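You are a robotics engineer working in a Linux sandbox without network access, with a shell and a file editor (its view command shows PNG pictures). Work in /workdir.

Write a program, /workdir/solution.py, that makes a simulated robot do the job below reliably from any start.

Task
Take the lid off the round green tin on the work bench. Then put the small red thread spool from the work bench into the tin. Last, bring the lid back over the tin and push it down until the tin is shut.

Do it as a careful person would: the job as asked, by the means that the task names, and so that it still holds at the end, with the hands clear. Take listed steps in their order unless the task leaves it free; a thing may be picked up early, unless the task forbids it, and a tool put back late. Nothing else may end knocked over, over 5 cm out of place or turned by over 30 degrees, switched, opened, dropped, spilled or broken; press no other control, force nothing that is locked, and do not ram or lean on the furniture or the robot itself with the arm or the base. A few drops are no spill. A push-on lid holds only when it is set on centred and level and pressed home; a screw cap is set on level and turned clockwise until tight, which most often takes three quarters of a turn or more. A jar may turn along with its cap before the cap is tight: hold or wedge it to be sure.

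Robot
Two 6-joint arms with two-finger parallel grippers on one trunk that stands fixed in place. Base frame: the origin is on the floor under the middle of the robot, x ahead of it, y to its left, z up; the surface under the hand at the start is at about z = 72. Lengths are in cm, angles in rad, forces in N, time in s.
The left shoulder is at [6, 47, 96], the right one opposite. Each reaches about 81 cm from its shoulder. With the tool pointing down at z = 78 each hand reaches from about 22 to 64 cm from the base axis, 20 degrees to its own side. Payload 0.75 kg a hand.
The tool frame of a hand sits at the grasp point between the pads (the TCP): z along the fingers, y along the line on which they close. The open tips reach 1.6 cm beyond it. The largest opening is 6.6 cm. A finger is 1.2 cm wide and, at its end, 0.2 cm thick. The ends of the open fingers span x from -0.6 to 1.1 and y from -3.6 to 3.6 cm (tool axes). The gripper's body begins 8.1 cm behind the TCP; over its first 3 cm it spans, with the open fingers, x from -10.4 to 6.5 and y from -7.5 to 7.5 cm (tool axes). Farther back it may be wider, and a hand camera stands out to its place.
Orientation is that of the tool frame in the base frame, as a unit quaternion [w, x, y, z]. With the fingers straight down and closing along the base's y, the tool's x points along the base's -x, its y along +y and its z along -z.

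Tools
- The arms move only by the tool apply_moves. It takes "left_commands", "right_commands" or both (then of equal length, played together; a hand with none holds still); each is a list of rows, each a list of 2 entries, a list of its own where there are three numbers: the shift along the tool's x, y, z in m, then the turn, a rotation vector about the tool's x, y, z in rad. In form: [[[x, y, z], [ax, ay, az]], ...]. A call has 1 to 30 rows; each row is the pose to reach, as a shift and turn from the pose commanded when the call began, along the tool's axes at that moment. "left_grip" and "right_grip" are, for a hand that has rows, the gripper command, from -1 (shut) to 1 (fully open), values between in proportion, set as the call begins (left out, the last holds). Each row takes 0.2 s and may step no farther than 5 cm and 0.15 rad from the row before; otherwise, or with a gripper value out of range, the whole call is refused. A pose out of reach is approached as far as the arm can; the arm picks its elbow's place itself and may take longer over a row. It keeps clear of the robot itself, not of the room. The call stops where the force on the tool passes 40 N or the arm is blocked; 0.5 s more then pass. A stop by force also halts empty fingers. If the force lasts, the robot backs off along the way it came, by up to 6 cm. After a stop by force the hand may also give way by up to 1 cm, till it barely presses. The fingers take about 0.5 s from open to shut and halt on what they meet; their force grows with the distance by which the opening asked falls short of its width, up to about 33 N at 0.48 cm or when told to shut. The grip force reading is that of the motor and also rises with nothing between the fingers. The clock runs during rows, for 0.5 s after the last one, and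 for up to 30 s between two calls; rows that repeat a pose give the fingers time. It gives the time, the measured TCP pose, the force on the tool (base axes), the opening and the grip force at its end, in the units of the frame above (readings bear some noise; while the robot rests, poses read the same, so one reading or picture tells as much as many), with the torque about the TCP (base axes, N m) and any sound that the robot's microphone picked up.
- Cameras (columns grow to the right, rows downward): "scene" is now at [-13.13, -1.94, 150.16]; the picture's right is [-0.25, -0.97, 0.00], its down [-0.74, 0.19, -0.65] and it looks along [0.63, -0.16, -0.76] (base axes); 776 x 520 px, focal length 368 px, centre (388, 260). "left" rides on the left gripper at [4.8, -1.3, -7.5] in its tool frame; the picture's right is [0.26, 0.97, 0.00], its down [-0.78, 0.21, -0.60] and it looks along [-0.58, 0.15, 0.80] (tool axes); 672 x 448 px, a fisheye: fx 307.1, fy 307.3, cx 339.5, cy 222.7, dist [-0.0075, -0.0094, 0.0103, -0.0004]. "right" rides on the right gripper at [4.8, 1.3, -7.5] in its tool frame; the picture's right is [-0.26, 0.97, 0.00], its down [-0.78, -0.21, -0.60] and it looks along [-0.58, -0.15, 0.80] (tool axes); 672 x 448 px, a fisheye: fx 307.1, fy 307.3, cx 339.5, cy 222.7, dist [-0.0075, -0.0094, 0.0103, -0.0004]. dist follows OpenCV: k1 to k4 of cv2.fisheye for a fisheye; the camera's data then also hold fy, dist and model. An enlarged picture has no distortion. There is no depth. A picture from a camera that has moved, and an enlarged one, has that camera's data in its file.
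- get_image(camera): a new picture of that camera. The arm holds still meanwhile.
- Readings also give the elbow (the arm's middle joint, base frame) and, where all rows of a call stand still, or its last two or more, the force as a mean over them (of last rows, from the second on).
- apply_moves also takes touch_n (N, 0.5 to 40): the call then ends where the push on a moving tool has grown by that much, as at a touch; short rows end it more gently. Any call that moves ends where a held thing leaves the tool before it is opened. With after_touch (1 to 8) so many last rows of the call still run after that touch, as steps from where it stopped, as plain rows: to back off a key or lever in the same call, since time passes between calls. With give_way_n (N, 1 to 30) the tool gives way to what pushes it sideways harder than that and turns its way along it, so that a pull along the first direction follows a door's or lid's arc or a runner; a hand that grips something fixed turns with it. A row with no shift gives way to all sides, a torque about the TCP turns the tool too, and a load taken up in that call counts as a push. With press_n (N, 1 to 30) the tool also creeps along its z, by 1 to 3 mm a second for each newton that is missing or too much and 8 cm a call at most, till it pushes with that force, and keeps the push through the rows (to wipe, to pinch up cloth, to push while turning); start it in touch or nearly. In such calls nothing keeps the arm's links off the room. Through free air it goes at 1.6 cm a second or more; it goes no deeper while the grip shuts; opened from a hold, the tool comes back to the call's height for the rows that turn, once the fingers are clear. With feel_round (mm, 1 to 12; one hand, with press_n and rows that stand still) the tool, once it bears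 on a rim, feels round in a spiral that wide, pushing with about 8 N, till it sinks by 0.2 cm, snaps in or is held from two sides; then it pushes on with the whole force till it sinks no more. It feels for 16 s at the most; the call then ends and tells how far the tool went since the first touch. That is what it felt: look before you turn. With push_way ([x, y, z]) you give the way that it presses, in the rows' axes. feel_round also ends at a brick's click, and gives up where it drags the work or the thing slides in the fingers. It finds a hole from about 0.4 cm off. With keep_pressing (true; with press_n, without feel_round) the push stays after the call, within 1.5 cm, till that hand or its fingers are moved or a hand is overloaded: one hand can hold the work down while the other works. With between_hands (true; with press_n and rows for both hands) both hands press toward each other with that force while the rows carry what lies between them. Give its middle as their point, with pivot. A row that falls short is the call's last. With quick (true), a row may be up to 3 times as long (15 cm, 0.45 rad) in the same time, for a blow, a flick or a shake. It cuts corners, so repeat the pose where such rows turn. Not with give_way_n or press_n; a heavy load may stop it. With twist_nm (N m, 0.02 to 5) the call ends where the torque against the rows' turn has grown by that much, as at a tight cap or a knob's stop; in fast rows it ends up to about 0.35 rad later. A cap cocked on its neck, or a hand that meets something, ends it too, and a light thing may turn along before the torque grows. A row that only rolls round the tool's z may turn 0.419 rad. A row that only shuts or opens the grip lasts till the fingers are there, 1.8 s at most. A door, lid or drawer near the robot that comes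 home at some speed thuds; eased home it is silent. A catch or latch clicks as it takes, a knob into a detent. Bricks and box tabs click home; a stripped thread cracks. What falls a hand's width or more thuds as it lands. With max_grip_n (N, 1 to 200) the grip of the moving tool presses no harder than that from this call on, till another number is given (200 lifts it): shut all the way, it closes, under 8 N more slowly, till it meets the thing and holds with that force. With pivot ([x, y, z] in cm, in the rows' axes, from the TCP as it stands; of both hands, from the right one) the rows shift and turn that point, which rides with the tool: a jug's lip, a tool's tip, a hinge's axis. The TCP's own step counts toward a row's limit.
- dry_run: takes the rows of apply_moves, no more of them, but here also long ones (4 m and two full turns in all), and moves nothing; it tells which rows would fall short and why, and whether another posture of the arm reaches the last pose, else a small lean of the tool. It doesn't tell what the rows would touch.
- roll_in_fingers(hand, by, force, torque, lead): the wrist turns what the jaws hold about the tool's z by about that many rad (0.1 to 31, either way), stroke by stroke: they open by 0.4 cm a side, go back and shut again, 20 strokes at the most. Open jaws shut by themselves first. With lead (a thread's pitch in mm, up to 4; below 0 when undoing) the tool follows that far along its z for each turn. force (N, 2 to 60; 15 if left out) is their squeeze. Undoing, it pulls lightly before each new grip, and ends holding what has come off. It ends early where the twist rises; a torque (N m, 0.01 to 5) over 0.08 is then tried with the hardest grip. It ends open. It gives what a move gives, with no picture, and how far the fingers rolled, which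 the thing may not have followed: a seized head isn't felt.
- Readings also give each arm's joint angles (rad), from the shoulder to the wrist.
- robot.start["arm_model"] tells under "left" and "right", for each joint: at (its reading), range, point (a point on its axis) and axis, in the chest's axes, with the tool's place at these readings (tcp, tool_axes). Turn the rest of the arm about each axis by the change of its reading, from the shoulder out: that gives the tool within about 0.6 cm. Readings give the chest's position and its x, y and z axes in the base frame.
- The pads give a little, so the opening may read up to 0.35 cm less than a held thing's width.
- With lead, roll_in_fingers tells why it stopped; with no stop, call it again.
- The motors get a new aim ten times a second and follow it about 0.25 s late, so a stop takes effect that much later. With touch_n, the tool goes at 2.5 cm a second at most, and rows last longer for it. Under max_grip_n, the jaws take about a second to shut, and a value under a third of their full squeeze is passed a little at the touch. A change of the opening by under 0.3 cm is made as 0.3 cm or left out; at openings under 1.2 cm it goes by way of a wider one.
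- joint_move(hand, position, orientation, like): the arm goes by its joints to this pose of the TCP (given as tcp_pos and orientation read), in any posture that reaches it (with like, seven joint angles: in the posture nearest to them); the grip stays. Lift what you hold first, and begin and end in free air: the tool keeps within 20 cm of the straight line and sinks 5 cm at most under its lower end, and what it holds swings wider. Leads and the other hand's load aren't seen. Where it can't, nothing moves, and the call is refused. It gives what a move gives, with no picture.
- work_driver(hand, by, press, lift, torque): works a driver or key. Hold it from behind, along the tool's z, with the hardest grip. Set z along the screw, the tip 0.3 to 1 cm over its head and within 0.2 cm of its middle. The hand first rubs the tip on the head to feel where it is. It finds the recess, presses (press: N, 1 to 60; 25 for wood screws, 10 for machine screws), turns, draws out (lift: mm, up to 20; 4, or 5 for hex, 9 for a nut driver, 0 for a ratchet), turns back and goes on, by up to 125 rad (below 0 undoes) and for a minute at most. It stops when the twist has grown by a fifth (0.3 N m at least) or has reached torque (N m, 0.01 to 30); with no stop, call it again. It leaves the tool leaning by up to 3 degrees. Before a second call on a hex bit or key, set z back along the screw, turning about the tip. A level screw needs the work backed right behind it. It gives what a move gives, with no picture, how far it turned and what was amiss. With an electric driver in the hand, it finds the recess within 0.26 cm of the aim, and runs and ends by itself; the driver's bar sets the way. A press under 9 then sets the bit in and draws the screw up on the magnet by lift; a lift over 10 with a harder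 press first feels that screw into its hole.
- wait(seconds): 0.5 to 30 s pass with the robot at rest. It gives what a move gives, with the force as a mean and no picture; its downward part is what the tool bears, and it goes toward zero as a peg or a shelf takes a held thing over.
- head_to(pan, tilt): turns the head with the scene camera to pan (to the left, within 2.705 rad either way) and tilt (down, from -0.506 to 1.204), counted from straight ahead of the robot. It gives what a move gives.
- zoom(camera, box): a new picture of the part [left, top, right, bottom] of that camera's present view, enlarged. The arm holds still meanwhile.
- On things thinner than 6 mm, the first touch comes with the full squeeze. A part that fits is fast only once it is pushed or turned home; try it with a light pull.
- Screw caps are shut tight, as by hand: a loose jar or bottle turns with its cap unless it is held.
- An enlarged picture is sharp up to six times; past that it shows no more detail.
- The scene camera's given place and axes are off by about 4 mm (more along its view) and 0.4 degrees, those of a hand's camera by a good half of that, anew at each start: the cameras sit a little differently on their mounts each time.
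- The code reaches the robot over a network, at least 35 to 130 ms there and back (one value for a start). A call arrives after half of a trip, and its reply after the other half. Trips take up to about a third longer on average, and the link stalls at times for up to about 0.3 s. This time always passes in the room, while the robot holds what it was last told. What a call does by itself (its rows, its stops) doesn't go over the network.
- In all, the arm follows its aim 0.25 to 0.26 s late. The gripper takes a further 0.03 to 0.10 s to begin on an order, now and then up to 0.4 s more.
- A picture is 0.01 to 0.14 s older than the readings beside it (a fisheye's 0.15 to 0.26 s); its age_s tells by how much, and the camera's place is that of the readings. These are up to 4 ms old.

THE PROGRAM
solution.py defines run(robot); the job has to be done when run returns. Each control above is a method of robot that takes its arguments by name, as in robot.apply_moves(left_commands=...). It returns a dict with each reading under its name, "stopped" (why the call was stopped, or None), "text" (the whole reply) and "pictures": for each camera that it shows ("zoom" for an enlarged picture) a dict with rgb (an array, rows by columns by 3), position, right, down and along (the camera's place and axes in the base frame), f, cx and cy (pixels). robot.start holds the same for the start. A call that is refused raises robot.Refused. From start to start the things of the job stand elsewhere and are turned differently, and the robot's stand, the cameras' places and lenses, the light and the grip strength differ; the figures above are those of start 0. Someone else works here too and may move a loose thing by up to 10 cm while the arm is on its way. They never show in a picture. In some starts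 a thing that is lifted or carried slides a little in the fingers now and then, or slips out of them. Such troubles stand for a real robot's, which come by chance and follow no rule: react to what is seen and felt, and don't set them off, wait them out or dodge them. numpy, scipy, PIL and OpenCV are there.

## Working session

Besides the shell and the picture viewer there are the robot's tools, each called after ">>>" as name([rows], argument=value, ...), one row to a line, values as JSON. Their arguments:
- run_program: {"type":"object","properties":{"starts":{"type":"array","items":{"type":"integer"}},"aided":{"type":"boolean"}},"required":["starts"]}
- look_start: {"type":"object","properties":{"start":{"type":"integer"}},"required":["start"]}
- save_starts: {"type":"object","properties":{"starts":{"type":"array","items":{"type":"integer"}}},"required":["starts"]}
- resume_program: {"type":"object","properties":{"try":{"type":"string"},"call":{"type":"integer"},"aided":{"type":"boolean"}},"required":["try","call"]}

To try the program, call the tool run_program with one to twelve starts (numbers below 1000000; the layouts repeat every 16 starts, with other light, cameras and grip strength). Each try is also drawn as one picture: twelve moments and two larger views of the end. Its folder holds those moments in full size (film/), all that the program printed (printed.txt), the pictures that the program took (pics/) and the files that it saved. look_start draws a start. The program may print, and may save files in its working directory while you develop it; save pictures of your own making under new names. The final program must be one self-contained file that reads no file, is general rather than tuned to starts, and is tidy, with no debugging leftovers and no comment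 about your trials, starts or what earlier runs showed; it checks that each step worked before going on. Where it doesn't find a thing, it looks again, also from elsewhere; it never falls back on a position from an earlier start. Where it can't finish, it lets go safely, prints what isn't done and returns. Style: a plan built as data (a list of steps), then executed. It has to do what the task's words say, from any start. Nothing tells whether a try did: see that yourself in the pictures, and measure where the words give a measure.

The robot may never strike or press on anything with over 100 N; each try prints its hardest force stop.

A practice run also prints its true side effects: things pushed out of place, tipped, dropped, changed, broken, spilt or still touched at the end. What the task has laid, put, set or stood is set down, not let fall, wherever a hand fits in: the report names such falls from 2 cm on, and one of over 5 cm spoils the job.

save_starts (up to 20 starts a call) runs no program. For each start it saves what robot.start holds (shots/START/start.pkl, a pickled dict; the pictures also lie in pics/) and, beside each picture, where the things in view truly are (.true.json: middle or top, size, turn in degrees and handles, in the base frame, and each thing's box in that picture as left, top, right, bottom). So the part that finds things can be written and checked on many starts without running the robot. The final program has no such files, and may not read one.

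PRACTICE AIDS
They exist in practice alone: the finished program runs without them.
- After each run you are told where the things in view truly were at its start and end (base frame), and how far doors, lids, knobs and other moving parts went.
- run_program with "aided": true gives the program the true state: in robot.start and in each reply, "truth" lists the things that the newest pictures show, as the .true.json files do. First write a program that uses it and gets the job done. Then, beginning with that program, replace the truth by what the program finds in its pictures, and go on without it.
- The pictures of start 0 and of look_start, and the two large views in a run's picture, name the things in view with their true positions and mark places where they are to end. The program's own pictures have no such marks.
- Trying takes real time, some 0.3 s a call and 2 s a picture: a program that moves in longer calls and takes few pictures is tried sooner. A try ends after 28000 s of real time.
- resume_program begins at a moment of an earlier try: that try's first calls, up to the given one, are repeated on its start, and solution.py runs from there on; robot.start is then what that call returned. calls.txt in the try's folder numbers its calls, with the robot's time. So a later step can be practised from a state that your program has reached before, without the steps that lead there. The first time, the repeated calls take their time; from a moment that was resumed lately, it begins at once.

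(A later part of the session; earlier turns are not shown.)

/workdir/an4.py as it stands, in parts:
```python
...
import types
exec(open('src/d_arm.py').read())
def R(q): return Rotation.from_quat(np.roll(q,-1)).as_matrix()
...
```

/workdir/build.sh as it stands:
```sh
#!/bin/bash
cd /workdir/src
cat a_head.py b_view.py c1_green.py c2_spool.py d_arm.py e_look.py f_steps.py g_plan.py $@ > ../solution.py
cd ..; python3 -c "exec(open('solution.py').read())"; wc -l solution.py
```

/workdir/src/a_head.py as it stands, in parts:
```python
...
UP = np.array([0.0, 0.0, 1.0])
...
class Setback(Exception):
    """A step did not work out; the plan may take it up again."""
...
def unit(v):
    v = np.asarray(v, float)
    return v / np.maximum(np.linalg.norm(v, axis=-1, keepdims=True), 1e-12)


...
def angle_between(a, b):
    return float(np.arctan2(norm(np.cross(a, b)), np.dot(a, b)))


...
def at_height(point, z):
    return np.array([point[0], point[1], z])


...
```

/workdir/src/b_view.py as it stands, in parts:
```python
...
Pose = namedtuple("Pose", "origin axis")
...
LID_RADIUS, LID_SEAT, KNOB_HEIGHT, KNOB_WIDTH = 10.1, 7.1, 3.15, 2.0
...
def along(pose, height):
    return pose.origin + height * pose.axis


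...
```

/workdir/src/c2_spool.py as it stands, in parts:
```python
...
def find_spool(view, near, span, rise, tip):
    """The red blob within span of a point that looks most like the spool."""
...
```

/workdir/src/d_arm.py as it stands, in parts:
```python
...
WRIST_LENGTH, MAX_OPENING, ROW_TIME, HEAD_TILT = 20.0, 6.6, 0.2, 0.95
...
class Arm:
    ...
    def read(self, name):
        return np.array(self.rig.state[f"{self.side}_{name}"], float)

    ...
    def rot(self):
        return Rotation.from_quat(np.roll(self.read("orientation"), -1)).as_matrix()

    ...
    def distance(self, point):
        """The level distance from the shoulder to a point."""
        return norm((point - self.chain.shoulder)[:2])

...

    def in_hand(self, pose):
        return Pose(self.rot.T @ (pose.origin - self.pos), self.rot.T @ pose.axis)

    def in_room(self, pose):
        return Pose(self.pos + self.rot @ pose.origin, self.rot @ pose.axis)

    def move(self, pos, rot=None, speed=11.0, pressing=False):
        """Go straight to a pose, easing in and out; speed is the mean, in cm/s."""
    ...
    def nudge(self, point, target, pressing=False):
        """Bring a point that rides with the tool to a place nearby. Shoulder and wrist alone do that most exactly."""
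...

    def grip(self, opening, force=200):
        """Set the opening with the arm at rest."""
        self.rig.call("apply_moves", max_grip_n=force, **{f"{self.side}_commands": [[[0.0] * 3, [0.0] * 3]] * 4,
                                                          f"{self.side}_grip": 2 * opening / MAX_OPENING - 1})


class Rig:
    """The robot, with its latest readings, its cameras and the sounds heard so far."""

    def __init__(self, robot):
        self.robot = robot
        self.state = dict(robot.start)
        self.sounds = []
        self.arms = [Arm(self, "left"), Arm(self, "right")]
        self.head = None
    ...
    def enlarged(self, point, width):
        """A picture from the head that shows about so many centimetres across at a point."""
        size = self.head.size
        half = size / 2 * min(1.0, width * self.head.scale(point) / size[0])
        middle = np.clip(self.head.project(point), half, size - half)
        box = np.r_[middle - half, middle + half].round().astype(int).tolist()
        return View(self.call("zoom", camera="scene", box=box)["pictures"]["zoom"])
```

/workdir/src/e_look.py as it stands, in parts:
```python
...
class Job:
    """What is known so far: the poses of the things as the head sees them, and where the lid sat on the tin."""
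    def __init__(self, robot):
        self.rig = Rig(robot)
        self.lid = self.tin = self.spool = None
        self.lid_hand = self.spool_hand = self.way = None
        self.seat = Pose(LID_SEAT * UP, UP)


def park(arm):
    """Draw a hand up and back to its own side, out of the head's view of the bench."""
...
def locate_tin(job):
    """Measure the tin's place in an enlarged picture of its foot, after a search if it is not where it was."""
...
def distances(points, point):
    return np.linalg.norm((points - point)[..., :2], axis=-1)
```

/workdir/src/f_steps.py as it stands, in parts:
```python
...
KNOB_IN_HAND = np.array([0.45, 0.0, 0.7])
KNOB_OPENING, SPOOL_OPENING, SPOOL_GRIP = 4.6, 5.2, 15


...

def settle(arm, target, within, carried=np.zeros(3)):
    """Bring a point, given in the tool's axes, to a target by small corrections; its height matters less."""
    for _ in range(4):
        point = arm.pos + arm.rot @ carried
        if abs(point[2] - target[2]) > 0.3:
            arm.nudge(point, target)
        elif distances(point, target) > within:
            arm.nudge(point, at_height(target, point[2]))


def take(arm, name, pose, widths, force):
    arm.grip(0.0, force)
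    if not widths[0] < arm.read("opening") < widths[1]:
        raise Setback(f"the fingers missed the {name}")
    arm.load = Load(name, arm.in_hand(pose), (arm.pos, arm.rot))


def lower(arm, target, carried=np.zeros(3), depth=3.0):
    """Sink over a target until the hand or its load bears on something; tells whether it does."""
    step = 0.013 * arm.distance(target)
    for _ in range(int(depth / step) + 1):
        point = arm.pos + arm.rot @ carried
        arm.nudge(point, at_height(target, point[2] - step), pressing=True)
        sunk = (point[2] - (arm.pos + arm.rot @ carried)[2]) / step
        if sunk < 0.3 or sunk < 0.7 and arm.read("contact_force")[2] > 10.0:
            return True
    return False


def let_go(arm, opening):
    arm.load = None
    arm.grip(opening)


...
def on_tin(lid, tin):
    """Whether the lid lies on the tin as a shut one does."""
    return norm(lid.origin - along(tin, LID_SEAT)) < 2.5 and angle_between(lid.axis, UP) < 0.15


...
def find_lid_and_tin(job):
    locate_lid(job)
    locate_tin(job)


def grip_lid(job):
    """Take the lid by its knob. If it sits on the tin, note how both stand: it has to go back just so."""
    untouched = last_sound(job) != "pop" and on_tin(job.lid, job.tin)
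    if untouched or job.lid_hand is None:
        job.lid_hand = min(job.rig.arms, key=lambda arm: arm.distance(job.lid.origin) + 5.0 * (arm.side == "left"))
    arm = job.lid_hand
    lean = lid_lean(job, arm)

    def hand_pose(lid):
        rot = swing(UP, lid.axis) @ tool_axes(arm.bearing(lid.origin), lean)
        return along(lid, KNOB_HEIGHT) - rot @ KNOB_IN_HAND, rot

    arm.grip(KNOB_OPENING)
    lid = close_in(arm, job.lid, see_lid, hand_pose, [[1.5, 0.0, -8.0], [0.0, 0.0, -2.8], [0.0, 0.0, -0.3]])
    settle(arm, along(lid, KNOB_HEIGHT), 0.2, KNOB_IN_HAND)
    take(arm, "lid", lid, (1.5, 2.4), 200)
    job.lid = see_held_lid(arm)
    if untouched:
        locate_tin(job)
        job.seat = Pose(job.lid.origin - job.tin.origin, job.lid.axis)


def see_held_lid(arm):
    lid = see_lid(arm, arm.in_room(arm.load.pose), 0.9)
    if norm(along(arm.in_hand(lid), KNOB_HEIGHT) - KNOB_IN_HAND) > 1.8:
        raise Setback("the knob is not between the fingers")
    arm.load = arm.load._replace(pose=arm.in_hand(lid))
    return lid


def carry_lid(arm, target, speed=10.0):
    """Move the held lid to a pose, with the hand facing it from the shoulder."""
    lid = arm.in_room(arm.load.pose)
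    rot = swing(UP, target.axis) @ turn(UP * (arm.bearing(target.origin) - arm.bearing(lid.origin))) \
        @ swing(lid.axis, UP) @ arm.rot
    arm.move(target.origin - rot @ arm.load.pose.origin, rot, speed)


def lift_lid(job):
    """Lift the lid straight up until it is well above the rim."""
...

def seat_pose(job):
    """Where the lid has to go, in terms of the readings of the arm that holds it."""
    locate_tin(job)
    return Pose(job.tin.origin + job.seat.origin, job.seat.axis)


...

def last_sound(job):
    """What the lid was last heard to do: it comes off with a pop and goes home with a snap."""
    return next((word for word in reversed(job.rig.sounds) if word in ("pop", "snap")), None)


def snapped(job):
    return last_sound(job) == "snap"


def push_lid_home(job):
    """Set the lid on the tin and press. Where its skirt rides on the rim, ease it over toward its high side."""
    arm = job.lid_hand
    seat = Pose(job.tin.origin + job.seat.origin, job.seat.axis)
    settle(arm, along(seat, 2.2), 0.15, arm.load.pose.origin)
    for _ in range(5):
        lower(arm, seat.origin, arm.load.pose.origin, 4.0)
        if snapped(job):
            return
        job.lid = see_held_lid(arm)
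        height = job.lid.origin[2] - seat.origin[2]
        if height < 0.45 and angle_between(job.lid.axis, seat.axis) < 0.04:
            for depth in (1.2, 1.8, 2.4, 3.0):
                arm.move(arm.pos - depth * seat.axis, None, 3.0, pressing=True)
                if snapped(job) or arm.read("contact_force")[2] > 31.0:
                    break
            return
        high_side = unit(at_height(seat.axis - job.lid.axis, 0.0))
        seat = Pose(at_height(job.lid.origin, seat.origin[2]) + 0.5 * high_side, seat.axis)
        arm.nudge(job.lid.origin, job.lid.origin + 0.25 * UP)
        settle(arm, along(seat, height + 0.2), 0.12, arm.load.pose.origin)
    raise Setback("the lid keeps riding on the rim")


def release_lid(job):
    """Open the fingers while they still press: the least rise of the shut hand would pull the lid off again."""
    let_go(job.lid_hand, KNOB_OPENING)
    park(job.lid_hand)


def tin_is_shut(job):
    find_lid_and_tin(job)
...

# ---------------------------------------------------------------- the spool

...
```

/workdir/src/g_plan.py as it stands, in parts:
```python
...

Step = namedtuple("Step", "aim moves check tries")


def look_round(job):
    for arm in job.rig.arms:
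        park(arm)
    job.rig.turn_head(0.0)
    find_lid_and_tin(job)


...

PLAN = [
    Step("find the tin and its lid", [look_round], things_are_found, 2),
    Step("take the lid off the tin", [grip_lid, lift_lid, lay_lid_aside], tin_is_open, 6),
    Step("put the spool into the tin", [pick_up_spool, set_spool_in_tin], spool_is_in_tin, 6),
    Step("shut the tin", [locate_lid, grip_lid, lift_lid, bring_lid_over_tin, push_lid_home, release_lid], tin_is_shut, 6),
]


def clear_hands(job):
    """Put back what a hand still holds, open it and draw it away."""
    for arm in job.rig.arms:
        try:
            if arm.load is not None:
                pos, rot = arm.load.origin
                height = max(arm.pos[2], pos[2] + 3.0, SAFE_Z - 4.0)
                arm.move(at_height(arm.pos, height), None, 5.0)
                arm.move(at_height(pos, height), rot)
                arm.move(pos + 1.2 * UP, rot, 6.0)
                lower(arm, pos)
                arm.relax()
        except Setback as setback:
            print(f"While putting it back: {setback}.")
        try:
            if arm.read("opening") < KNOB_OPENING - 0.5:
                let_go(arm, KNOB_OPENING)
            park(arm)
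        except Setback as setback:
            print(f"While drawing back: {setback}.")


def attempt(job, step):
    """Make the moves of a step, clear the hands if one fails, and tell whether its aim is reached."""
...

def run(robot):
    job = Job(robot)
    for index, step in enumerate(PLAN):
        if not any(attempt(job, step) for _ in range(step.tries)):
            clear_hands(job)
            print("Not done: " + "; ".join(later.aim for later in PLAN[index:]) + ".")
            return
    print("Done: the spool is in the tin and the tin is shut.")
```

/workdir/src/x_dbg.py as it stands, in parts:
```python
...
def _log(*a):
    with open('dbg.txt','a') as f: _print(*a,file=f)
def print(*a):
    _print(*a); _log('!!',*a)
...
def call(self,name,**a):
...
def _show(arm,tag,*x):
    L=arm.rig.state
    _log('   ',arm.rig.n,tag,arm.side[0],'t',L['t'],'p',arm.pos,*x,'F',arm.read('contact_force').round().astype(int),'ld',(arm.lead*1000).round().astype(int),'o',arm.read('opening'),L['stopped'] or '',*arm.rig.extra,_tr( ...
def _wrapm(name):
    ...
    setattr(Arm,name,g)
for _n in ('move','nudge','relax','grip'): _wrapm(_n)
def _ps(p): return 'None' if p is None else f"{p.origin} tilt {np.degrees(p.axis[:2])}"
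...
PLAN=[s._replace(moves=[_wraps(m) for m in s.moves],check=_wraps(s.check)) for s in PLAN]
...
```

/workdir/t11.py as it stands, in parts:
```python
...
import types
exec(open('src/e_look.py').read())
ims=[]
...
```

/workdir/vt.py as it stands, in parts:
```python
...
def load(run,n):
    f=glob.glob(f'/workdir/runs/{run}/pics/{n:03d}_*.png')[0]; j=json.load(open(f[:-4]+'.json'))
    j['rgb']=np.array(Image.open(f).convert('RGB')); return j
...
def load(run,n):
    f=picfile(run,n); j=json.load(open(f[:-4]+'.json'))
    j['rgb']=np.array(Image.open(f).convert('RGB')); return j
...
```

```bash
cd /workdir && python3 - <<'E'
def sub(f,a,b):
    s=open(f).read(); assert s.count(a)==1,(f,a,s.count(a)); open(f,'w').write(s.replace(a,b))
def between(f,a,b,new):
    s=open(f).read(); i=s.index(a); j=s.index(b,i) if b else len(s); open(f,'w').write(s[:i]+new+s[j:])
F='src/f_steps.py'
between(F,'def settle(','def take(','''def settle(arm, target, within, carried=np.zeros(3)):
    """Bring a point, given in the tool's axes, to a target by small corrections; its height matters less."""
    for _ in range(4):
        point = arm.point(carried)
        if abs(point[2] - target[2]) > 0.3:
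            arm.nudge(point, target)
        elif distances(point, target) > within:
            arm.nudge(point, at_height(target, point[2]))


''')
between(F,'def lower(','def let_go(','''def lower(arm, target, carried=np.zeros(3), depth=3.5):
    """Sink over a target until the hand or its load bears on something; tells whether it does.

    A short step may also fail because a joint sticks, so it takes a longer one to be sure.
    """
    step, bottom = 0.013 * arm.distance(target), arm.point(carried)[2] - depth
    while arm.point(carried)[2] > bottom:
        point = arm.point(carried)
        arm.nudge(point, at_height(target, point[2] - step), pressing=True)
        height = arm.point(carried)[2]
        if point[2] - height < 0.5 * step:
            arm.move(arm.pos - 1.8 * step * UP, None, 3.0, pressing=True)
            if height - arm.point(carried)[2] < 0.6 * step:
                return True
    return False


''')
between(F,'def seat_pose(','# ---------------------------------------------------------------- the spool','''def last_sound(job):
    """What the lid was last heard to do: it comes off with a pop and goes home with a snap."""
    return next((word for word in reversed(job.rig.sounds) if word in ("pop", "snap")), None)


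def seat_of_lid(job):
    """Where the lid has to go, in terms of the readings of the arm that holds it."""
    return Pose(job.tin.origin + job.seat.origin, job.seat.axis)


def hang_lid_over_tin(job):
    arm = job.lid_hand
    for turn_count in range(8):
        seat = seat_of_lid(job)
        carry_lid(arm, Pose(along(seat, 3.6), seat.axis))
        job.lid = see_held_lid(arm)
        locate_tin(job)
        seat = seat_of_lid(job)
        if distances(job.lid.origin, seat.origin) < 0.7 and angle_between(job.lid.axis, seat.axis) < 0.03 + 0.004 * turn_count:
            return
    raise Setback("the lid does not come to hang level over the tin")


def ease_lid_on(job):
    """Lower the lid; where its skirt rides on the rim, ease it toward its high side. Tells whether it went on."""
    arm, seat = job.lid_hand, seat_of_lid(job)
    aim = along(seat, 2.5)
    arm.nudge(job.lid.origin, aim)
    for _ in range(4):
        settle(arm, at_height(aim, arm.point(arm.load.pose.origin)[2]), 0.13, arm.load.pose.origin)
        if not lower(arm, aim, arm.load.pose.origin, 4.5):
            break
        if last_sound(job) == "snap":
            return True
        job.lid = see_held_lid(arm)
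        if job.lid.origin[2] - seat.origin[2] < 0.45 and angle_between(job.lid.axis, seat.axis) < 0.04:
            return True
        aim = job.lid.origin + 0.45 * unit(at_height(seat.axis - job.lid.axis, 0.0))
        if distances(aim, seat.origin) > 1.5:
            break
        arm.nudge(job.lid.origin, job.lid.origin + 0.25 * UP)
    return False


def set_lid_on_tin(job):
    for _ in range(3):
        lift_lid(job)
        hang_lid_over_tin(job)
        if ease_lid_on(job):
            return
    raise Setback("the lid keeps riding on the rim")


def push_lid_home(job):
    """Press on the lid with the open fingertips: the least rise of a hand on the knob would pull it off again."""
    let_go(job.lid_hand, KNOB_OPENING)
    job.lid_hand.press(HOME_FORCE)
    job.pressed = True
    park(job.lid_hand)


def tin_is_shut(job):
    find_lid_and_tin(job)
    return job.pressed and last_sound(job) == "snap" and on_tin(job.lid, job.tin)


''')
sub(F,"KNOB_OPENING, SPOOL_OPENING, SPOOL_GRIP = 4.6, 5.2, 15\n","KNOB_OPENING, SPOOL_OPENING = 4.6, 5.2\nKNOB_GRIP, SPOOL_GRIP, HOME_FORCE = 200, 15, 27\n")
sub(F,'''    take(arm, "lid", lid, (1.5, 2.4), 200)
''','''    job.pressed = False
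    take(arm, "lid", lid, (1.5, 2.4), KNOB_GRIP)
''')
s=open(F).read(); s+='''

def spool_is_not_outside(job):
    """With the tin shut, make sure that nobody has meanwhile put the spool back on the bench."""
    return find_spool(job.rig.enlarged(job.tin.origin, 70.0), job.tin.origin, 25.0, 0.02, 0.01).score < 0.5
'''; open(F,'w').write(s)
sub('src/e_look.py',"        self.seat = Pose(LID_SEAT * UP, UP)\n","        self.seat = Pose(LID_SEAT * UP, UP)\n        self.pressed = False\n")
D='src/d_arm.py'
sub(D,'''    def in_hand(self, pose):
        return Pose(self.rot.T @ (pose.origin - self.pos), self.rot.T @ pose.axis)

    def in_room(self, pose):
        return Pose(self.pos + self.rot @ pose.origin, self.rot @ pose.axis)
''','''    def point(self, carried):
        """Where a point is that rides with the tool."""
        return self.pos + self.rot @ carried

    def in_hand(self, pose):
        return Pose(self.rot.T @ (pose.origin - self.pos), self.rot.T @ pose.axis)

    def in_room(self, pose):
        return Pose(self.point(pose.origin), self.rot @ pose.axis)
''')
between(D,'    def grip(self','class Rig','''    def stand(self, rows, **options):
        self.rig.call("apply_moves", **options, **{f"{self.side}_commands": [[[0.0] * 3, [0.0] * 3]] * rows})

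    def grip(self, opening, force=200):
        """Set the opening with the arm at rest."""
        self.stand(4, max_grip_n=force, **{f"{self.side}_grip": 2 * opening / MAX_OPENING - 1})

    def press(self, force):
        """Push straight down for a moment."""
        self.stand(15, press_n=force, push_way=(self.rot.T @ -UP).tolist())
        self.lead = np.zeros(6)


''')
G='src/g_plan.py'
between(G,'Step = namedtuple','def look_round','Step = namedtuple("Step", "aim moves check tries back", defaults=[0])  # back: how many steps a failure undoes\n\n\n')
between(G,'PLAN = [','def clear_hands','''PLAN = [
    Step("find the tin and its lid", [look_round], things_are_found, tries=2),
    Step("take the lid off the tin", [locate_lid, grip_lid, lift_lid, lay_lid_aside], tin_is_open, tries=8),
    Step("put the spool into the tin", [pick_up_spool, set_spool_in_tin], spool_is_in_tin, tries=8),
    Step("shut the tin", [locate_lid, grip_lid, set_lid_on_tin, push_lid_home], tin_is_shut, tries=8),
    Step("see that the spool has stayed inside", [], spool_is_not_outside, tries=2, back=3),
]


''')
between(G,'def run(robot)',None,'''def run(robot):
    job, failures, index = Job(robot), [0] * len(PLAN), 0
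    while index < len(PLAN):
        step = PLAN[index]
        if attempt(job, step):
            index += 1
            continue
        failures[index] += 1
        if failures[index] == step.tries:
            clear_hands(job)
            print("Not done: " + "; ".join(later.aim for later in PLAN[index:]) + ".")
            return
        index -= step.back
    print("Done: the spool is in the tin and the tin is shut.")
''')
sub('src/x_dbg.py',"('move','nudge','relax','grip')","('move','nudge','relax','grip','press')")
s=open('src/x_dbg.py').read()
s+='''for _n in ('hang_lid_over_tin','ease_lid_on','pass_spool_on'): globals()[_n]=(lambda f:(lambda *a:(_log('--',f.__name__),f(*a))[1]))(globals()[_n])
'''
s=s.replace("L['stopped'] or '',*arm.rig.extra","*[e.replace('the commanded pose is now the measured one','') for e in arm.rig.extra]")
open('src/x_dbg.py','w').write(s)
E
./build.sh x_dbg.py
```

```text
1339 solution.py
```

>>> run_program(starts=[32,33,34,35,36,38], aided=true)

```text
start 32: the program ran to its end; ended at 119 s after 94 calls; force stops 0; side effects: none; picture: runs/014_start32/film.png
truly, at the start (base frame, cm): biscuit tin middle [38.2, 0.7, 76.2], turned -90.0 degrees; thread spool middle [46.4, 23.2, 74.1], turned 87.0 degrees; lid middle [38.2, 0.7, 80.8], turned -90.0 degrees; kitchen scale tare button middle [52.7, -22.7, 73.9], slid to -0.0 (shut 0.0, open 0.2); long wound shuttle middle [52.5, 23.8, 72.7], turned -88.0 degrees; kitchen scale middle [61.3, -17.1, 72.9], turned -90.0 degrees; weaving comb middle [60.7, 21.2, 72.5], turned -97.0 degrees; threading hook middle [59.9, 43.8, 72.4], turned -78.0 degrees; pick-up stick middle [68.2, 25.4, 72.2], turned -92.0 degrees
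truly, at the end (base frame, cm): biscuit tin middle [38.4, 1.5, 76.2], turned -90.0 degrees; thread spool middle [37.8, 1.6, 74.5], turned 62.0 degrees; kitchen scale tare button middle [52.7, -22.7, 73.9], slid to -0.0 (shut 0.0, open 0.2); long wound shuttle middle [52.5, 23.8, 72.7], turned -88.0 degrees; threading hook middle [59.9, 43.8, 72.4], turned -78.0 degrees
truly, parts that move: kitchen scale tare button slides from 0 (shut) to 2 (open) mm: -0 at the start, -0 to -0 on the way, -0 at the end
Done: the spool is in the tin and the tin is shut.

start 33: the program ran to its end; ended at 166 s after 125 calls; force stops 0; side effects: none; picture: runs/014_start33/film.png
truly, at the start (base frame, cm): biscuit tin middle [46.4, -10.2, 76.2], turned -83.0 degrees; thread spool middle [46.2, 10.1, 74.1], turned 159.0 degrees; lid middle [46.4, -10.2, 80.8], turned -83.0 degrees; kitchen scale tare button middle [63.5, -31.8, 73.9], slid to -0.0 (shut 0.0, open 0.2)
truly, at the end (base frame, cm): biscuit tin middle [45.7, -10.8, 76.2], turned -82.0 degrees; thread spool middle [45.9, -9.8, 74.5], turned 124.0 degrees; lid middle [45.7, -10.8, 80.8], turned -77.0 degrees
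truly, parts that move: kitchen scale tare button slides from 0 (shut) to 2 (open) mm: -0 at the start, -0 to -0 on the way, -0 at the end; top left pedestal drawer slides from 0 (shut) to 425 (open) mm: 0 at the start, 0 to 0 on the way, 0 at the end; top right pedestal drawer slides from 0 (shut) to 425 (open) mm: 0 at the start, 0 to 0 on the way, 0 at the end; second right pedestal drawer slides from 0 (shut) to 425 (open) mm: 0 at the start, 0 to 0 on the way, 0 at the end; second left pedestal drawer slides from 0 (shut) to 425 (open) mm: 0 at the start, 0 to 0 on the way, 0 at the end
Trying to take the lid off the tin: the lid slipped out of the fingers.
Done: the spool is in the tin and the tin is shut.

start 34: the program ran to its end; ended at 195 s after 154 calls; force stops 0; side effects: none; picture: runs/014_start34/film.png
truly, at the start (base frame, cm): biscuit tin middle [39.5, -7.6, 76.2], turned -94.0 degrees; thread spool middle [27.9, 10.6, 74.1], turned -32.0 degrees; lid middle [39.5, -7.6, 80.8], turned -94.0 degrees; long wound shuttle middle [55.5, 14.4, 72.7], turned -92.0 degrees; kitchen scale tare button middle [52.3, -32.0, 73.9], slid to -0.0 (shut 0.0, open 0.2); weaving comb middle [63.4, 11.1, 72.5], turned -101.0 degrees; kitchen scale middle [61.3, -27.1, 72.9], turned -94.0 degrees
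truly, at the end (base frame, cm): biscuit tin middle [39.5, -7.9, 76.2], turned -94.0 degrees; thread spool middle [39.7, -7.9, 74.5], turned -56.0 degrees; kitchen scale tare button middle [52.3, -32.0, 73.9], slid to -0.0 (shut 0.0, open 0.2); lid middle [39.5, -7.9, 80.8], turned -92.0 degrees
truly, parts that move: kitchen scale tare button slides from 0 (shut) to 2 (open) mm: -0 at the start, -0 to -0 on the way, -0 at the end; top left pedestal drawer slides from 0 (shut) to 425 (open) mm: 0 at the start, 0 to 0 on the way, 0 at the end
Trying to shut the tin: the lid slipped out of the fingers.
Trying to shut the tin: the lid slipped out of the fingers.
Done: the spool is in the tin and the tin is shut.

start 35: the program ran to its end; ended at 120 s after 93 calls; force stops 0; side effects: none; picture: runs/014_start35/film.png
truly, at the start (base frame, cm): biscuit tin middle [43.5, -0.8, 76.2], turned -84.0 degrees; thread spool middle [45.8, 16.1, 74.1], turned 55.0 degrees; lid middle [43.5, -0.8, 80.8], turned -84.0 degrees; long wound shuttle middle [55.3, 23.6, 72.7], turned -82.0 degrees; weaving comb middle [63.7, 21.9, 72.5], turned -91.0 degrees; kitchen scale tare button middle [60.4, -22.6, 73.9], slid to -0.0 (shut 0.0, open 0.2); threading hook middle [60.5, 44.3, 72.4], turned -72.0 degrees; pick-up stick middle [70.7, 26.8, 72.2], turned -86.0 degrees; kitchen scale middle [68.3, -16.1, 72.9], turned -84.0 degrees
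truly, at the end (base frame, cm): biscuit tin middle [43.7, -0.6, 76.2], turned -83.0 degrees; thread spool middle [43.6, -0.9, 74.5], turned 44.0 degrees; long wound shuttle middle [55.3, 23.6, 72.7], turned -82.0 degrees
truly, parts that move: kitchen scale tare button slides from 0 (shut) to 2 (open) mm: -0 at the start, -0 to -0 on the way, -0 at the end; top left pedestal drawer slides from 0 (shut) to 425 (open) mm: 0 at the start, 0 to 0 on the way, 0 at the end; second left pedestal drawer slides from 0 (shut) to 425 (open) mm: 0 at the start, 0 to 0 on the way, 0 at the end; top right pedestal drawer slides from 0 (shut) to 425 (open) mm: 0 at the start, 0 to 0 on the way, 0 at the end; second right pedestal drawer slides from 0 (shut) to 425 (open) mm: 0 at the start, 0 to 0 on the way, 0 at the end
Done: the spool is in the tin and the tin is shut.

start 36: the program ran to its end; ended at 161 s after 136 calls; force stops 0; side effects: none; picture: runs/014_start36/film.png
truly, at the start (base frame, cm): biscuit tin middle [40.8, -3.4, 76.2], turned -85.0 degrees; thread spool middle [38.0, 33.0, 74.1], turned 18.0 degrees; lid middle [40.8, -3.4, 80.8], turned -85.0 degrees; long wound shuttle middle [53.4, 20.7, 72.7], turned -84.0 degrees; weaving comb middle [61.8, 18.7, 72.5], turned -92.0 degrees; kitchen scale tare button middle [57.1, -25.7, 73.9], slid to -0.0 (shut 0.0, open 0.2); threading hook middle [59.3, 41.1, 72.4], turned -73.0 degrees; pick-up stick middle [69.0, 23.4, 72.2], turned -87.0 degrees; kitchen scale middle [65.2, -19.5, 72.9], turned -85.0 degrees; warp stick middle [74.6, 23.4, 72.1], turned -85.0 degrees
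truly, at the end (base frame, cm): biscuit tin middle [41.4, -1.8, 76.2], turned -87.0 degrees; thread spool middle [41.5, -1.2, 74.5], turned -16.0 degrees; kitchen scale tare button middle [57.1, -25.7, 73.9], slid to -0.0 (shut 0.0, open 0.2); long wound shuttle middle [53.4, 20.7, 72.7], turned -84.0 degrees; threading hook middle [59.3, 41.1, 72.4], turned -73.0 degrees
truly, parts that move: kitchen scale tare button slides from 0 (shut) to 2 (open) mm: -0 at the start, -0 to -0 on the way, -0 at the end; top left pedestal drawer slides from 0 (shut) to 425 (open) mm: 0 at the start, 0 to 0 on the way, 0 at the end; top right pedestal drawer slides from 0 (shut) to 425 (open) mm: 0 at the start, 0 to 0 on the way, 0 at the end; second right pedestal drawer slides from 0 (shut) to 425 (open) mm: 0 at the start, 0 to 0 on the way, 0 at the end
Done: the spool is in the tin and the tin is shut.

start 38: the program ran to its end; ended at 163 s after 118 calls; force stops 0; side effects: none; picture: runs/014_start38/film.png
truly, at the start (base frame, cm): biscuit tin middle [39.5, -7.4, 76.2], turned -87.0 degrees; thread spool middle [35.7, 19.2, 74.1], turned 26.0 degrees; lid middle [39.5, -7.4, 80.8], turned -87.0 degrees; kitchen scale tare button middle [55.0, -30.2, 73.9], slid to -0.0 (shut 0.0, open 0.2); long wound shuttle middle [52.9, 16.3, 72.7], turned -86.0 degrees
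truly, at the end (base frame, cm): biscuit tin middle [39.7, -7.1, 76.2], turned -86.0 degrees; thread spool middle [39.8, -6.3, 74.5], turned 60.0 degrees; lid middle [39.7, -7.1, 80.8], turned -85.0 degrees; kitchen scale tare button middle [55.0, -30.2, 73.9], slid to -0.0 (shut 0.0, open 0.2); threading hook middle [59.5, 36.5, 72.4], turned -75.0 degrees
truly, parts that move: kitchen scale tare button slides from 0 (shut) to 2 (open) mm: -0 at the start, -0 to -0 on the way, -0 at the end; top right pedestal drawer slides from 0 (shut) to 425 (open) mm: 0 at the start, 0 to 0 on the way, 0 at the end; second left pedestal drawer slides from 0 (shut) to 425 (open) mm: 0 at the start, 0 to 0 on the way, 0 at the end
Done: the spool is in the tin and the tin is shut.
```

```bash
cd /workdir && for s in 32 35 36; do echo "#### $s"; sed -n '/-- hang_lid_over_tin/,$p' runs/014_start$s/dbg.txt | sed 's/ S\[.*//; s/ ld \[[^]]*\]//' | cut -c1-260; done
```

```text
#### 32
-- hang_lid_over_tin
    76 move r t 95.9 p [38.25  0.2  86.63] e [-0.21 -0.04 -0.47] F [-14 -20  -2] o 1.99 L[37.8   0.5  82.22]/1 T[37.9  0.6 72. ]/0
  * find_lid hand 0.9 [37.95 -0.06 82.6 ] tilt [2.42 0.97] 0.6s
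  * fit_tin scene 0.9 [38.5   1.03 72.  ] tilt [0. 0.] 0.0s
-- ease_lid_on
    79 nudge r t 97.8 p [38.48  0.46 85.89] e [ 0.09  0.13 -0.15] F [-6 -8  2] o 1.99 L[38.1   0.8  81.52]/1 T[37.9  0.6 72. ]/0
    80 nudge r t 99.0 p [38.3   0.18 85.76] e [-0.13 -0.22 -0.12] F [-10 -13  -4] o 1.99 L[37.9   0.4  81.32]/2 T[37.9  0.6 72. ]/0
    81 nudge r t 100.2 p [38.48  0.48 85.84] e [0.09 0.15 0.07] F [-4 -4 -2] o 1.99 L[38.1   0.8  81.42]/1 T[37.9  0.6 72. ]/0
    82 nudge r t 101.4 p [38.49  0.4  85.84] e [0.1  0.06 0.  ] F [ 1  2 -2] o 1.99 L[38.1   0.7  81.42]/1 T[37.9  0.6 72. ]/0
    83 nudge r t 102.7 p [38.51  0.39 85.01] e [ 0.1   0.02 -0.09] F [-4 -6  2] o 1.99 L[38.1   0.7  80.62]/1 T[37.9  0.6 72. ]/0
    84 nudge r t 103.9 p [38.44  0.44 84.2 ] e [ 0.01  0.05 -0.07] F [-5 -6  3] o 1.99 L[38.    0.7  79.82]/3 T[37.9  0.6 72. ]/0
    85 nudge r t 105.1 p [38.48  0.49 83.63] e [0.05 0.1  0.17] F [ -8 -11   6] o 1.99 L[38.    0.8  79.22]/0 T[38.   0.7 72. ]/0
    86 nudge r t 106.3 p [38.49  0.54 83.54] e [0.06 0.15 0.65] F [ -9 -13  10] o 1.99 heard: snap L[38.    0.8  79.12]/0 T[38.   0.8 72. ]/0
    87 move r t 107.5 p [38.71  0.86 83.51] e [0.22 0.32 1.3 ] F [-2 -4 18] o 1.99 L[38.2   1.1  79.12]/0 T[38.2  1.1 72. ]/0
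== push_lid_home
    88 grip r t 109.1 p [38.89  0.75 82.85] F [ 6  6 13] o 4.56 L[38.2   1.2  79.12]/0 T[38.2  1.2 72. ]/0
    89 press r t 112.7 p [39.23  1.37 82.83] F [-1 -6 31] o 4.56 L[38.4   1.5  79.12]/0 T[38.4  1.5 72. ]/0
    90 move r t 114.1 p [38.51  0.44 83.71] e [-0.72 -0.93 -5.29] F [ 0 -2 -9] o 4.56 L[38.4   1.5  79.12]/0 T[38.4  1.5 72. ]/0
    91 move r t 118.9 p [ 29.75 -38.23 105.16] e [-0.27 -0.22  0.16] F [ 5  3 -3] o 4.56 L[38.4   1.5  79.12]/0 T[38.4  1.5 72. ]/0
== tin_is_shut
  * find_lid scene 0.7 [39.15  1.98 79.1 ] tilt [0. 0.] 0.2s
  * fit_tin scene 0.88 [39.04  1.94 72.  ] tilt [0. 0.] 0.0s
== -> True
== spool_is_not_outside
  * find_spool scene 0.39 [52.99 10.56 73.4 ] tilt [43.89 36.83] 0.2s
== -> True
!! Done: the spool is in the tin and the tin is shut.
#### 35
-- hang_lid_over_tin
    78 move r t 99.5 p [43.52 -1.47 86.09] e [-0.08 -0.12 -0.39] F [-15 -20  -1] o 1.98 L[43.3  -1.   82.32]/1 T[43.2 -1.  72. ]/0
  * find_lid hand 0.71 [43.27 -1.68 82.19] tilt [1.4  1.63] 0.3s
  * fit_tin scene 0.87 [44.07 -0.79 72.  ] tilt [0. 0.] 0.0s
-- ease_lid_on
    81 nudge r t 101.3 p [43.66 -1.26 85.17] e [ 0.08  0.09 -0.18] F [-7 -9  2] o 1.98 L[43.4  -0.8  81.42]/1 T[43.2 -1.  72. ]/0
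    82 nudge r t 102.5 p [43.88 -1.2  84.63] e [0.33 0.15 0.22] F [5 4 5] o 1.98 L[43.6  -0.8  80.82]/1 T[43.2 -1.  72. ]/0
    83 nudge r t 103.7 p [43.63 -1.39 83.8 ] e [ 0.01 -0.09 -0.06] F [ -8 -10   0] o 1.98 L[43.3  -1.   80.02]/2 T[43.2 -1.  72. ]/0
    84 nudge r t 104.9 p [43.67 -1.34 83.31] e [ 0.05 -0.04  0.27] F [-13 -15   6] o 1.98 L[43.3  -1.   79.52]/3 T[43.2 -1.  72. ]/0
    85 nudge r t 106.2 p [43.77 -1.17 83.01] e [0.17 0.16 0.46] F [ -9 -10   6] o 1.98 L[43.5  -0.7  79.22]/0 T[43.5 -0.8 72. ]/0
    86 move r t 107.3 p [44.05 -0.97 82.87] e [0.28 0.2  1.24] F [ 1  1 14] o 1.98 heard: snap L[43.8  -0.5  79.12]/0 T[43.8 -0.5 72. ]/0
== push_lid_home
    87 grip r t 109.8 p [44.03 -0.91 82.88] F [6 7 1] o 4.61 L[43.8  -0.5  79.12]/0 T[43.8 -0.5 72. ]/0
    88 press r t 113.4 p [45.05  0.19 82.54] F [-4 -5 31] o 4.58 L[43.8  -0.5  79.12]/0 T[43.8 -0.5 72. ]/0
    89 move r t 115.0 p [44.21 -0.85 83.32] e [-0.84 -1.04 -5.68] F [-5 -6 -7] o 4.61 L[43.7  -0.6  79.12]/0 T[43.7 -0.6 72. ]/0
    90 move r t 119.8 p [ 29.53 -38.13 104.61] e [-0.46 -0.14 -0.39] F [9 4 0] o 4.61 L[43.7  -0.6  79.12]/0 T[43.7 -0.6 72. ]/0
== tin_is_shut
  * find_lid scene 0.65 [44.66 -0.38 79.1 ] tilt [0. 0.] 0.2s
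  * fit_tin scene 0.85 [44.55 -0.4  72.  ] tilt [0. 0.] 0.0s
== -> True
== spool_is_not_outside
  * find_spool scene 0.06 [65.04 13.79 74.15] tilt [-0.17 -0.01] 0.4s
== -> True
!! Done: the spool is in the tin and the tin is shut.
#### 36
-- hang_lid_over_tin
    78 move r t 98.2 p [41.17 -3.02 85.86] e [ 0.   -0.13 -0.54] F [-18 -21  -3] o 1.87 L[40.7  -3.9  82.22]/1 T[40.7 -3.7 72. ]/0
  * find_lid hand 0.86 [40.83 -3.35 82.17] tilt [ 0.42 -1.32] 0.4s
  * fit_tin scene 0.96 [40.99 -3.62 72.  ] tilt [0. 0.] 0.1s
-- ease_lid_on
    81 nudge r t 99.9 p [41.37 -2.71 85.11] e [ 0.16  0.16 -0.18] F [-8 -8  3] o 1.87 L[40.9  -3.6  81.52]/1 T[40.7 -3.7 72. ]/0
    82 nudge r t 101.0 p [41.16 -2.94 85.1 ] e [-0.09 -0.12 -0.  ] F [ 1  1 -2] o 1.87 L[40.7  -3.9  81.52]/1 T[40.7 -3.7 72. ]/0
    83 nudge r t 102.2 p [41.37 -2.81 85.13] e [0.15 0.04 0.02] F [-2 -3 -1] o 1.87 L[40.9  -3.7  81.52]/1 T[40.7 -3.7 72. ]/0
    84 nudge r t 103.3 p [41.18 -2.8  85.12] e [-0.07  0.05 -0.01] F [ 1  2 -2] o 1.87 L[40.7  -3.7  81.52]/1 T[40.7 -3.7 72. ]/0
    85 nudge r t 104.5 p [41.49 -2.86 84.44] e [ 0.28 -0.03  0.05] F [-3 -4  3] o 1.87 L[41.   -3.8  80.82]/1 T[40.7 -3.7 72. ]/0
    86 nudge r t 105.7 p [41.36 -2.77 84.1 ] e [0.1  0.08 0.39] F [-13 -16   4] o 1.87 L[40.9  -3.7  80.52]/1 T[40.7 -3.7 72. ]/0
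    87 move r t 107.0 p [41.51 -2.56 83.95] e [0.15 0.21 1.16] F [ 7  5 16] o 1.89 L[41.1  -3.5  80.32]/2 T[40.7 -3.7 72.1]/0
  * find_lid hand 0.84 [41.15 -2.83 80.16] tilt [ 1.71 -1.89] 0.3s
    89 nudge r t 108.6 p [41.5  -2.73 83.81] e [-0.02 -0.19 -0.39] F [15 19 -5] o 1.89 L[41.   -3.6  80.22]/4 T[40.7 -3.7 72. ]/0
    90 nudge r t 109.7 p [41.19 -2.74 83.68] e [ 0.07 -0.13 -0.12] F [16 18 -1] o 1.89 L[40.7  -3.6  80.02]/4 T[40.7 -3.7 72. ]/0
    91 nudge r t 110.9 p [41.31 -2.62 83.7 ] e [0.2  0.02 0.02] F [8 9 0] o 1.89 L[40.8  -3.5  80.02]/4 T[40.6 -3.6 72. ]/0
    92 nudge r t 112.0 p [41.14 -2.73 83.76] e [-0.01 -0.11  0.06] F [ 0 -1 -3] o 1.89 L[40.6  -3.6  80.12]/5 T[40.6 -3.6 72. ]/0
    93 nudge r t 113.2 p [41.22 -2.62 83.45] e [0.08 0.01 0.42] F [-11 -15   5] o 1.89 L[40.7  -3.5  79.82]/4 T[40.6 -3.6 72. ]/0
    94 move r t 114.4 p [41.32 -2.41 83.28] e [0.1  0.21 1.14] F [ 3  3 13] o 1.89 L[40.8  -3.3  79.62]/4 T[40.7 -3.3 72. ]/0
  * find_lid hand 0.85 [40.82 -2.63 79.58] tilt [ 3.87 -1.49] 0.3s
    96 nudge r t 115.9 p [41.18 -2.49 83.34] e [-0.17 -0.1  -0.18] F [-1 -1 -8] o 1.89 L[40.6  -3.4  79.72]/4 T[40.6 -3.4 72. ]/0
    97 nudge r t 117.1 p [41.13 -2.49 83.36] e [ 0.2  -0.01  0.02] F [12 14 -1] o 1.89 L[40.6  -3.4  79.72]/4 T[40.6 -3.4 72. ]/0
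    98 nudge r t 118.2 p [41.14 -2.49 83.36] e [ 0.21 -0.01  0.  ] F [14 14 -1] o 1.89 L[40.6  -3.4  79.72]/4 T[40.6 -3.4 72. ]/0
    99 nudge r t 119.6 p [40.86 -2.54 83.49] e [-0.13 -0.07  0.14] F [10 10 -1] o 1.87 L[40.3  -3.4  79.82]/4 T[40.2 -3.5 72. ]/0
    100 nudge r t 120.7 p [41.01 -2.48 83.48] e [ 0.04  0.01 -0.02] F [-2 -4 -1] o 1.87 L[40.5  -3.3  79.82]/4 T[40.3 -3.4 72. ]/0
    101 nudge r t 121.9 p [41.05 -2.35 83.32] e [0.09 0.16 0.57] F [-13 -18   4] o 1.87 L[40.5  -3.2  79.62]/4 T[40.4 -3.3 72. ]/0
    102 move r t 123.1 p [41.18 -2.07 83.11] e [0.13 0.28 1.1 ] F [ 4  5 13] o 1.87 L[40.6  -2.9  79.42]/2 T[40.5 -2.9 72.1]/0
  * find_lid hand 0.83 [40.71 -2.27 79.39] tilt [ 2.66 -3.02] 0.3s
    104 nudge r t 124.6 p [41.01 -2.15 83.32] e [-0.19 -0.09 -0.04] F [-5 -5 -8] o 1.87 L[40.5  -3.   79.62]/3 T[40.5 -2.9 72. ]/0
    105 nudge r t 125.7 p [41.09 -2.03 83.36] e [ 0.3  -0.09  0.04] F [-11 -15  -4] o 1.87 L[40.5  -2.8  79.72]/3 T[40.5 -2.9 72. ]/0
    106 nudge r t 126.9 p [40.95 -1.92 83.38] e [0.13 0.05 0.02] F [ 4  3 -2] o 1.87 L[40.4  -2.7  79.72]/4 T[40.4 -2.7 72. ]/0
    107 nudge r t 128.0 p [40.95 -1.92 83.38] e [0.12 0.04 0.  ] F [14 15  0] o 1.87 L[40.4  -2.7  79.72]/4 T[40.4 -2.7 72. ]/0
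    108 nudge r t 129.3 p [40.67 -1.98 83.48] e [-0.21 -0.03  0.11] F [ 8  8 -1] o 1.87 L[40.1  -2.8  79.82]/4 T[40.1 -2.8 72. ]/0
    109 nudge r t 130.4 p [40.77 -1.79 83.36] e [-0.07  0.18  0.61] F [-12 -13   6] o 1.87 L[40.2  -2.6  79.72]/4 T[40.1 -2.6 72. ]/0
    110 move r t 131.6 p [40.95 -1.55 83.21] e [0.18 0.24 1.17] F [ 7  8 16] o 1.89 L[40.4  -2.3  79.52]/3 T[40.3 -2.4 72.1]/0
  * find_lid hand 0.81 [40.48 -1.66 79.49] tilt [ 2.74 -4.09] 0.5s
    112 move r t 133.9 p [40.76 -1.7  85.29] e [-0.31  0.03 -0.41] F [ -2  -1 -10] o 1.89 L[40.2  -2.5  81.62]/3 T[40.3 -2.4 72. ]/0
    113 move r t 135.1 p [40.81 -1.9  87.43] e [-0.06 -0.04 -0.16] F [ -3  -2 -10] o 1.89 L[40.3  -2.7  83.72]/3 T[40.3 -2.4 72. ]/0
  * find_lid hand 0.81 [40.28 -2.03 83.73] tilt [ 3.13 -3.74] 0.5s
-- hang_lid_over_tin
    115 move r t 137.0 p [41.25 -2.66 86.54] e [0.   0.32 0.13] F [21 24 -2] o 1.89 L[40.8  -3.4  82.82]/0 T[40.3 -2.4 72. ]/0
  * find_lid hand 0.83 [40.99 -2.84 82.79] tilt [-0.07 -2.49] 0.5s
  * fit_tin scene 0.92 [40.59 -2.31 72.  ] tilt [0. 0.] 0.0s
    118 move r t 138.8 p [40.56 -1.74 86.67] e [-0.21 -0.04  0.24] F [-18 -24  -4] o 1.89 L[40.1  -2.6  83.02]/0 T[40.3 -2.4 72. ]/0
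  * find_lid hand 0.84 [40.25 -1.95 82.93] tilt [ 0.36 -2.  ] 0.3s
  * fit_tin scene 0.94 [40.59 -2.31 72.  ] tilt [0. 0.] 0.0s
-- ease_lid_on
    121 nudge r t 140.4 p [40.89 -1.54 85.45] e [0.12 0.12 0.12] F [-12 -15  -1] o 1.89 L[40.5  -2.4  81.72]/1 T[40.3 -2.4 72. ]/0
    122 nudge r t 141.6 p [40.75 -1.73 85.51] e [-0.06 -0.1   0.06] F [-4 -6 -3] o 1.89 L[40.3  -2.6  81.82]/1 T[40.3 -2.4 72. ]/0
    123 nudge r t 142.8 p [40.91 -1.54 84.99] e [0.13 0.11 0.21] F [-6 -9  2] o 1.89 L[40.5  -2.3  81.32]/1 T[40.3 -2.4 72. ]/0
    124 nudge r t 143.9 p [40.99 -1.4  84.64] e [0.22 0.27 0.39] F [2 3 4] o 1.89 L[40.6  -2.2  80.92]/1 T[40.3 -2.4 72. ]/0
    125 move r t 145.1 p [41.21 -1.04 84.13] e [0.22 0.36 0.82] F [ 7  8 11] o 1.87 L[40.8  -1.9  80.42]/1 T[40.3 -2.4 72. ]/0
    126 nudge r t 146.2 p [40.8  -1.53 83.55] e [-0.    0.1   0.17] F [-14 -17  -2] o 1.87 L[40.3  -2.4  79.92]/3 T[40.3 -2.4 72. ]/0
    127 nudge r t 147.4 p [40.9  -1.43 83.18] e [0.11 0.21 0.37] F [-4 -5  5] o 1.87 L[40.4  -2.3  79.52]/3 T[40.3 -2.4 72. ]/0
    128 nudge r t 148.5 p [40.91 -1.43 83.16] e [0.11 0.2  0.72] F [-12 -14   6] o 1.87 L[40.4  -2.3  79.52]/3 T[40.3 -2.4 72. ]/0
    129 move r t 149.7 p [41.13 -1.11 82.81] e [0.22 0.32 0.98] F [ 1  2 10] o 1.87 heard: snap L[40.7  -2.   79.12]/1 T[40.7 -2.  72.1]/0
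== push_lid_home
    130 grip r t 151.2 p [40.68 -0.69 82.79] F [-11 -10  10] o 4.52 L[41.   -2.2  79.12]/0 T[41.  -2.2 72. ]/0
    131 press r t 154.8 p [41.11 -0.33 82.79] F [-1  2 32] o 4.56 L[41.4  -1.8  79.12]/0 T[41.4 -1.8 72. ]/0
    132 move r t 156.1 p [40.97 -1.1  84.97] e [-0.14 -0.77 -4.03] F [-8 -9 -7] o 4.57 L[41.4  -1.8  79.12]/0 T[41.4 -1.8 72. ]/0
    133 move r t 160.7 p [ 29.95 -38.38 104.79] e [-0.05 -0.41 -0.21] F [11  4  4] o 4.57 L[41.4  -1.8  79.12]/0 T[41.4 -1.8 72. ]/0
== tin_is_shut
  * find_lid scene 0.63 [41.73 -1.74 79.1 ] tilt [0. 0.] 0.3s
  * fit_tin scene 0.96 [41.74 -1.79 72.  ] tilt [0. 0.] 0.0s
== -> True
== spool_is_not_outside
  * find_spool scene 0.01 [62.73 10.78 73.4 ] tilt [-10.8   56.27] 0.4s
== -> True
!! Done: the spool is in the tin and the tin is shut.
```

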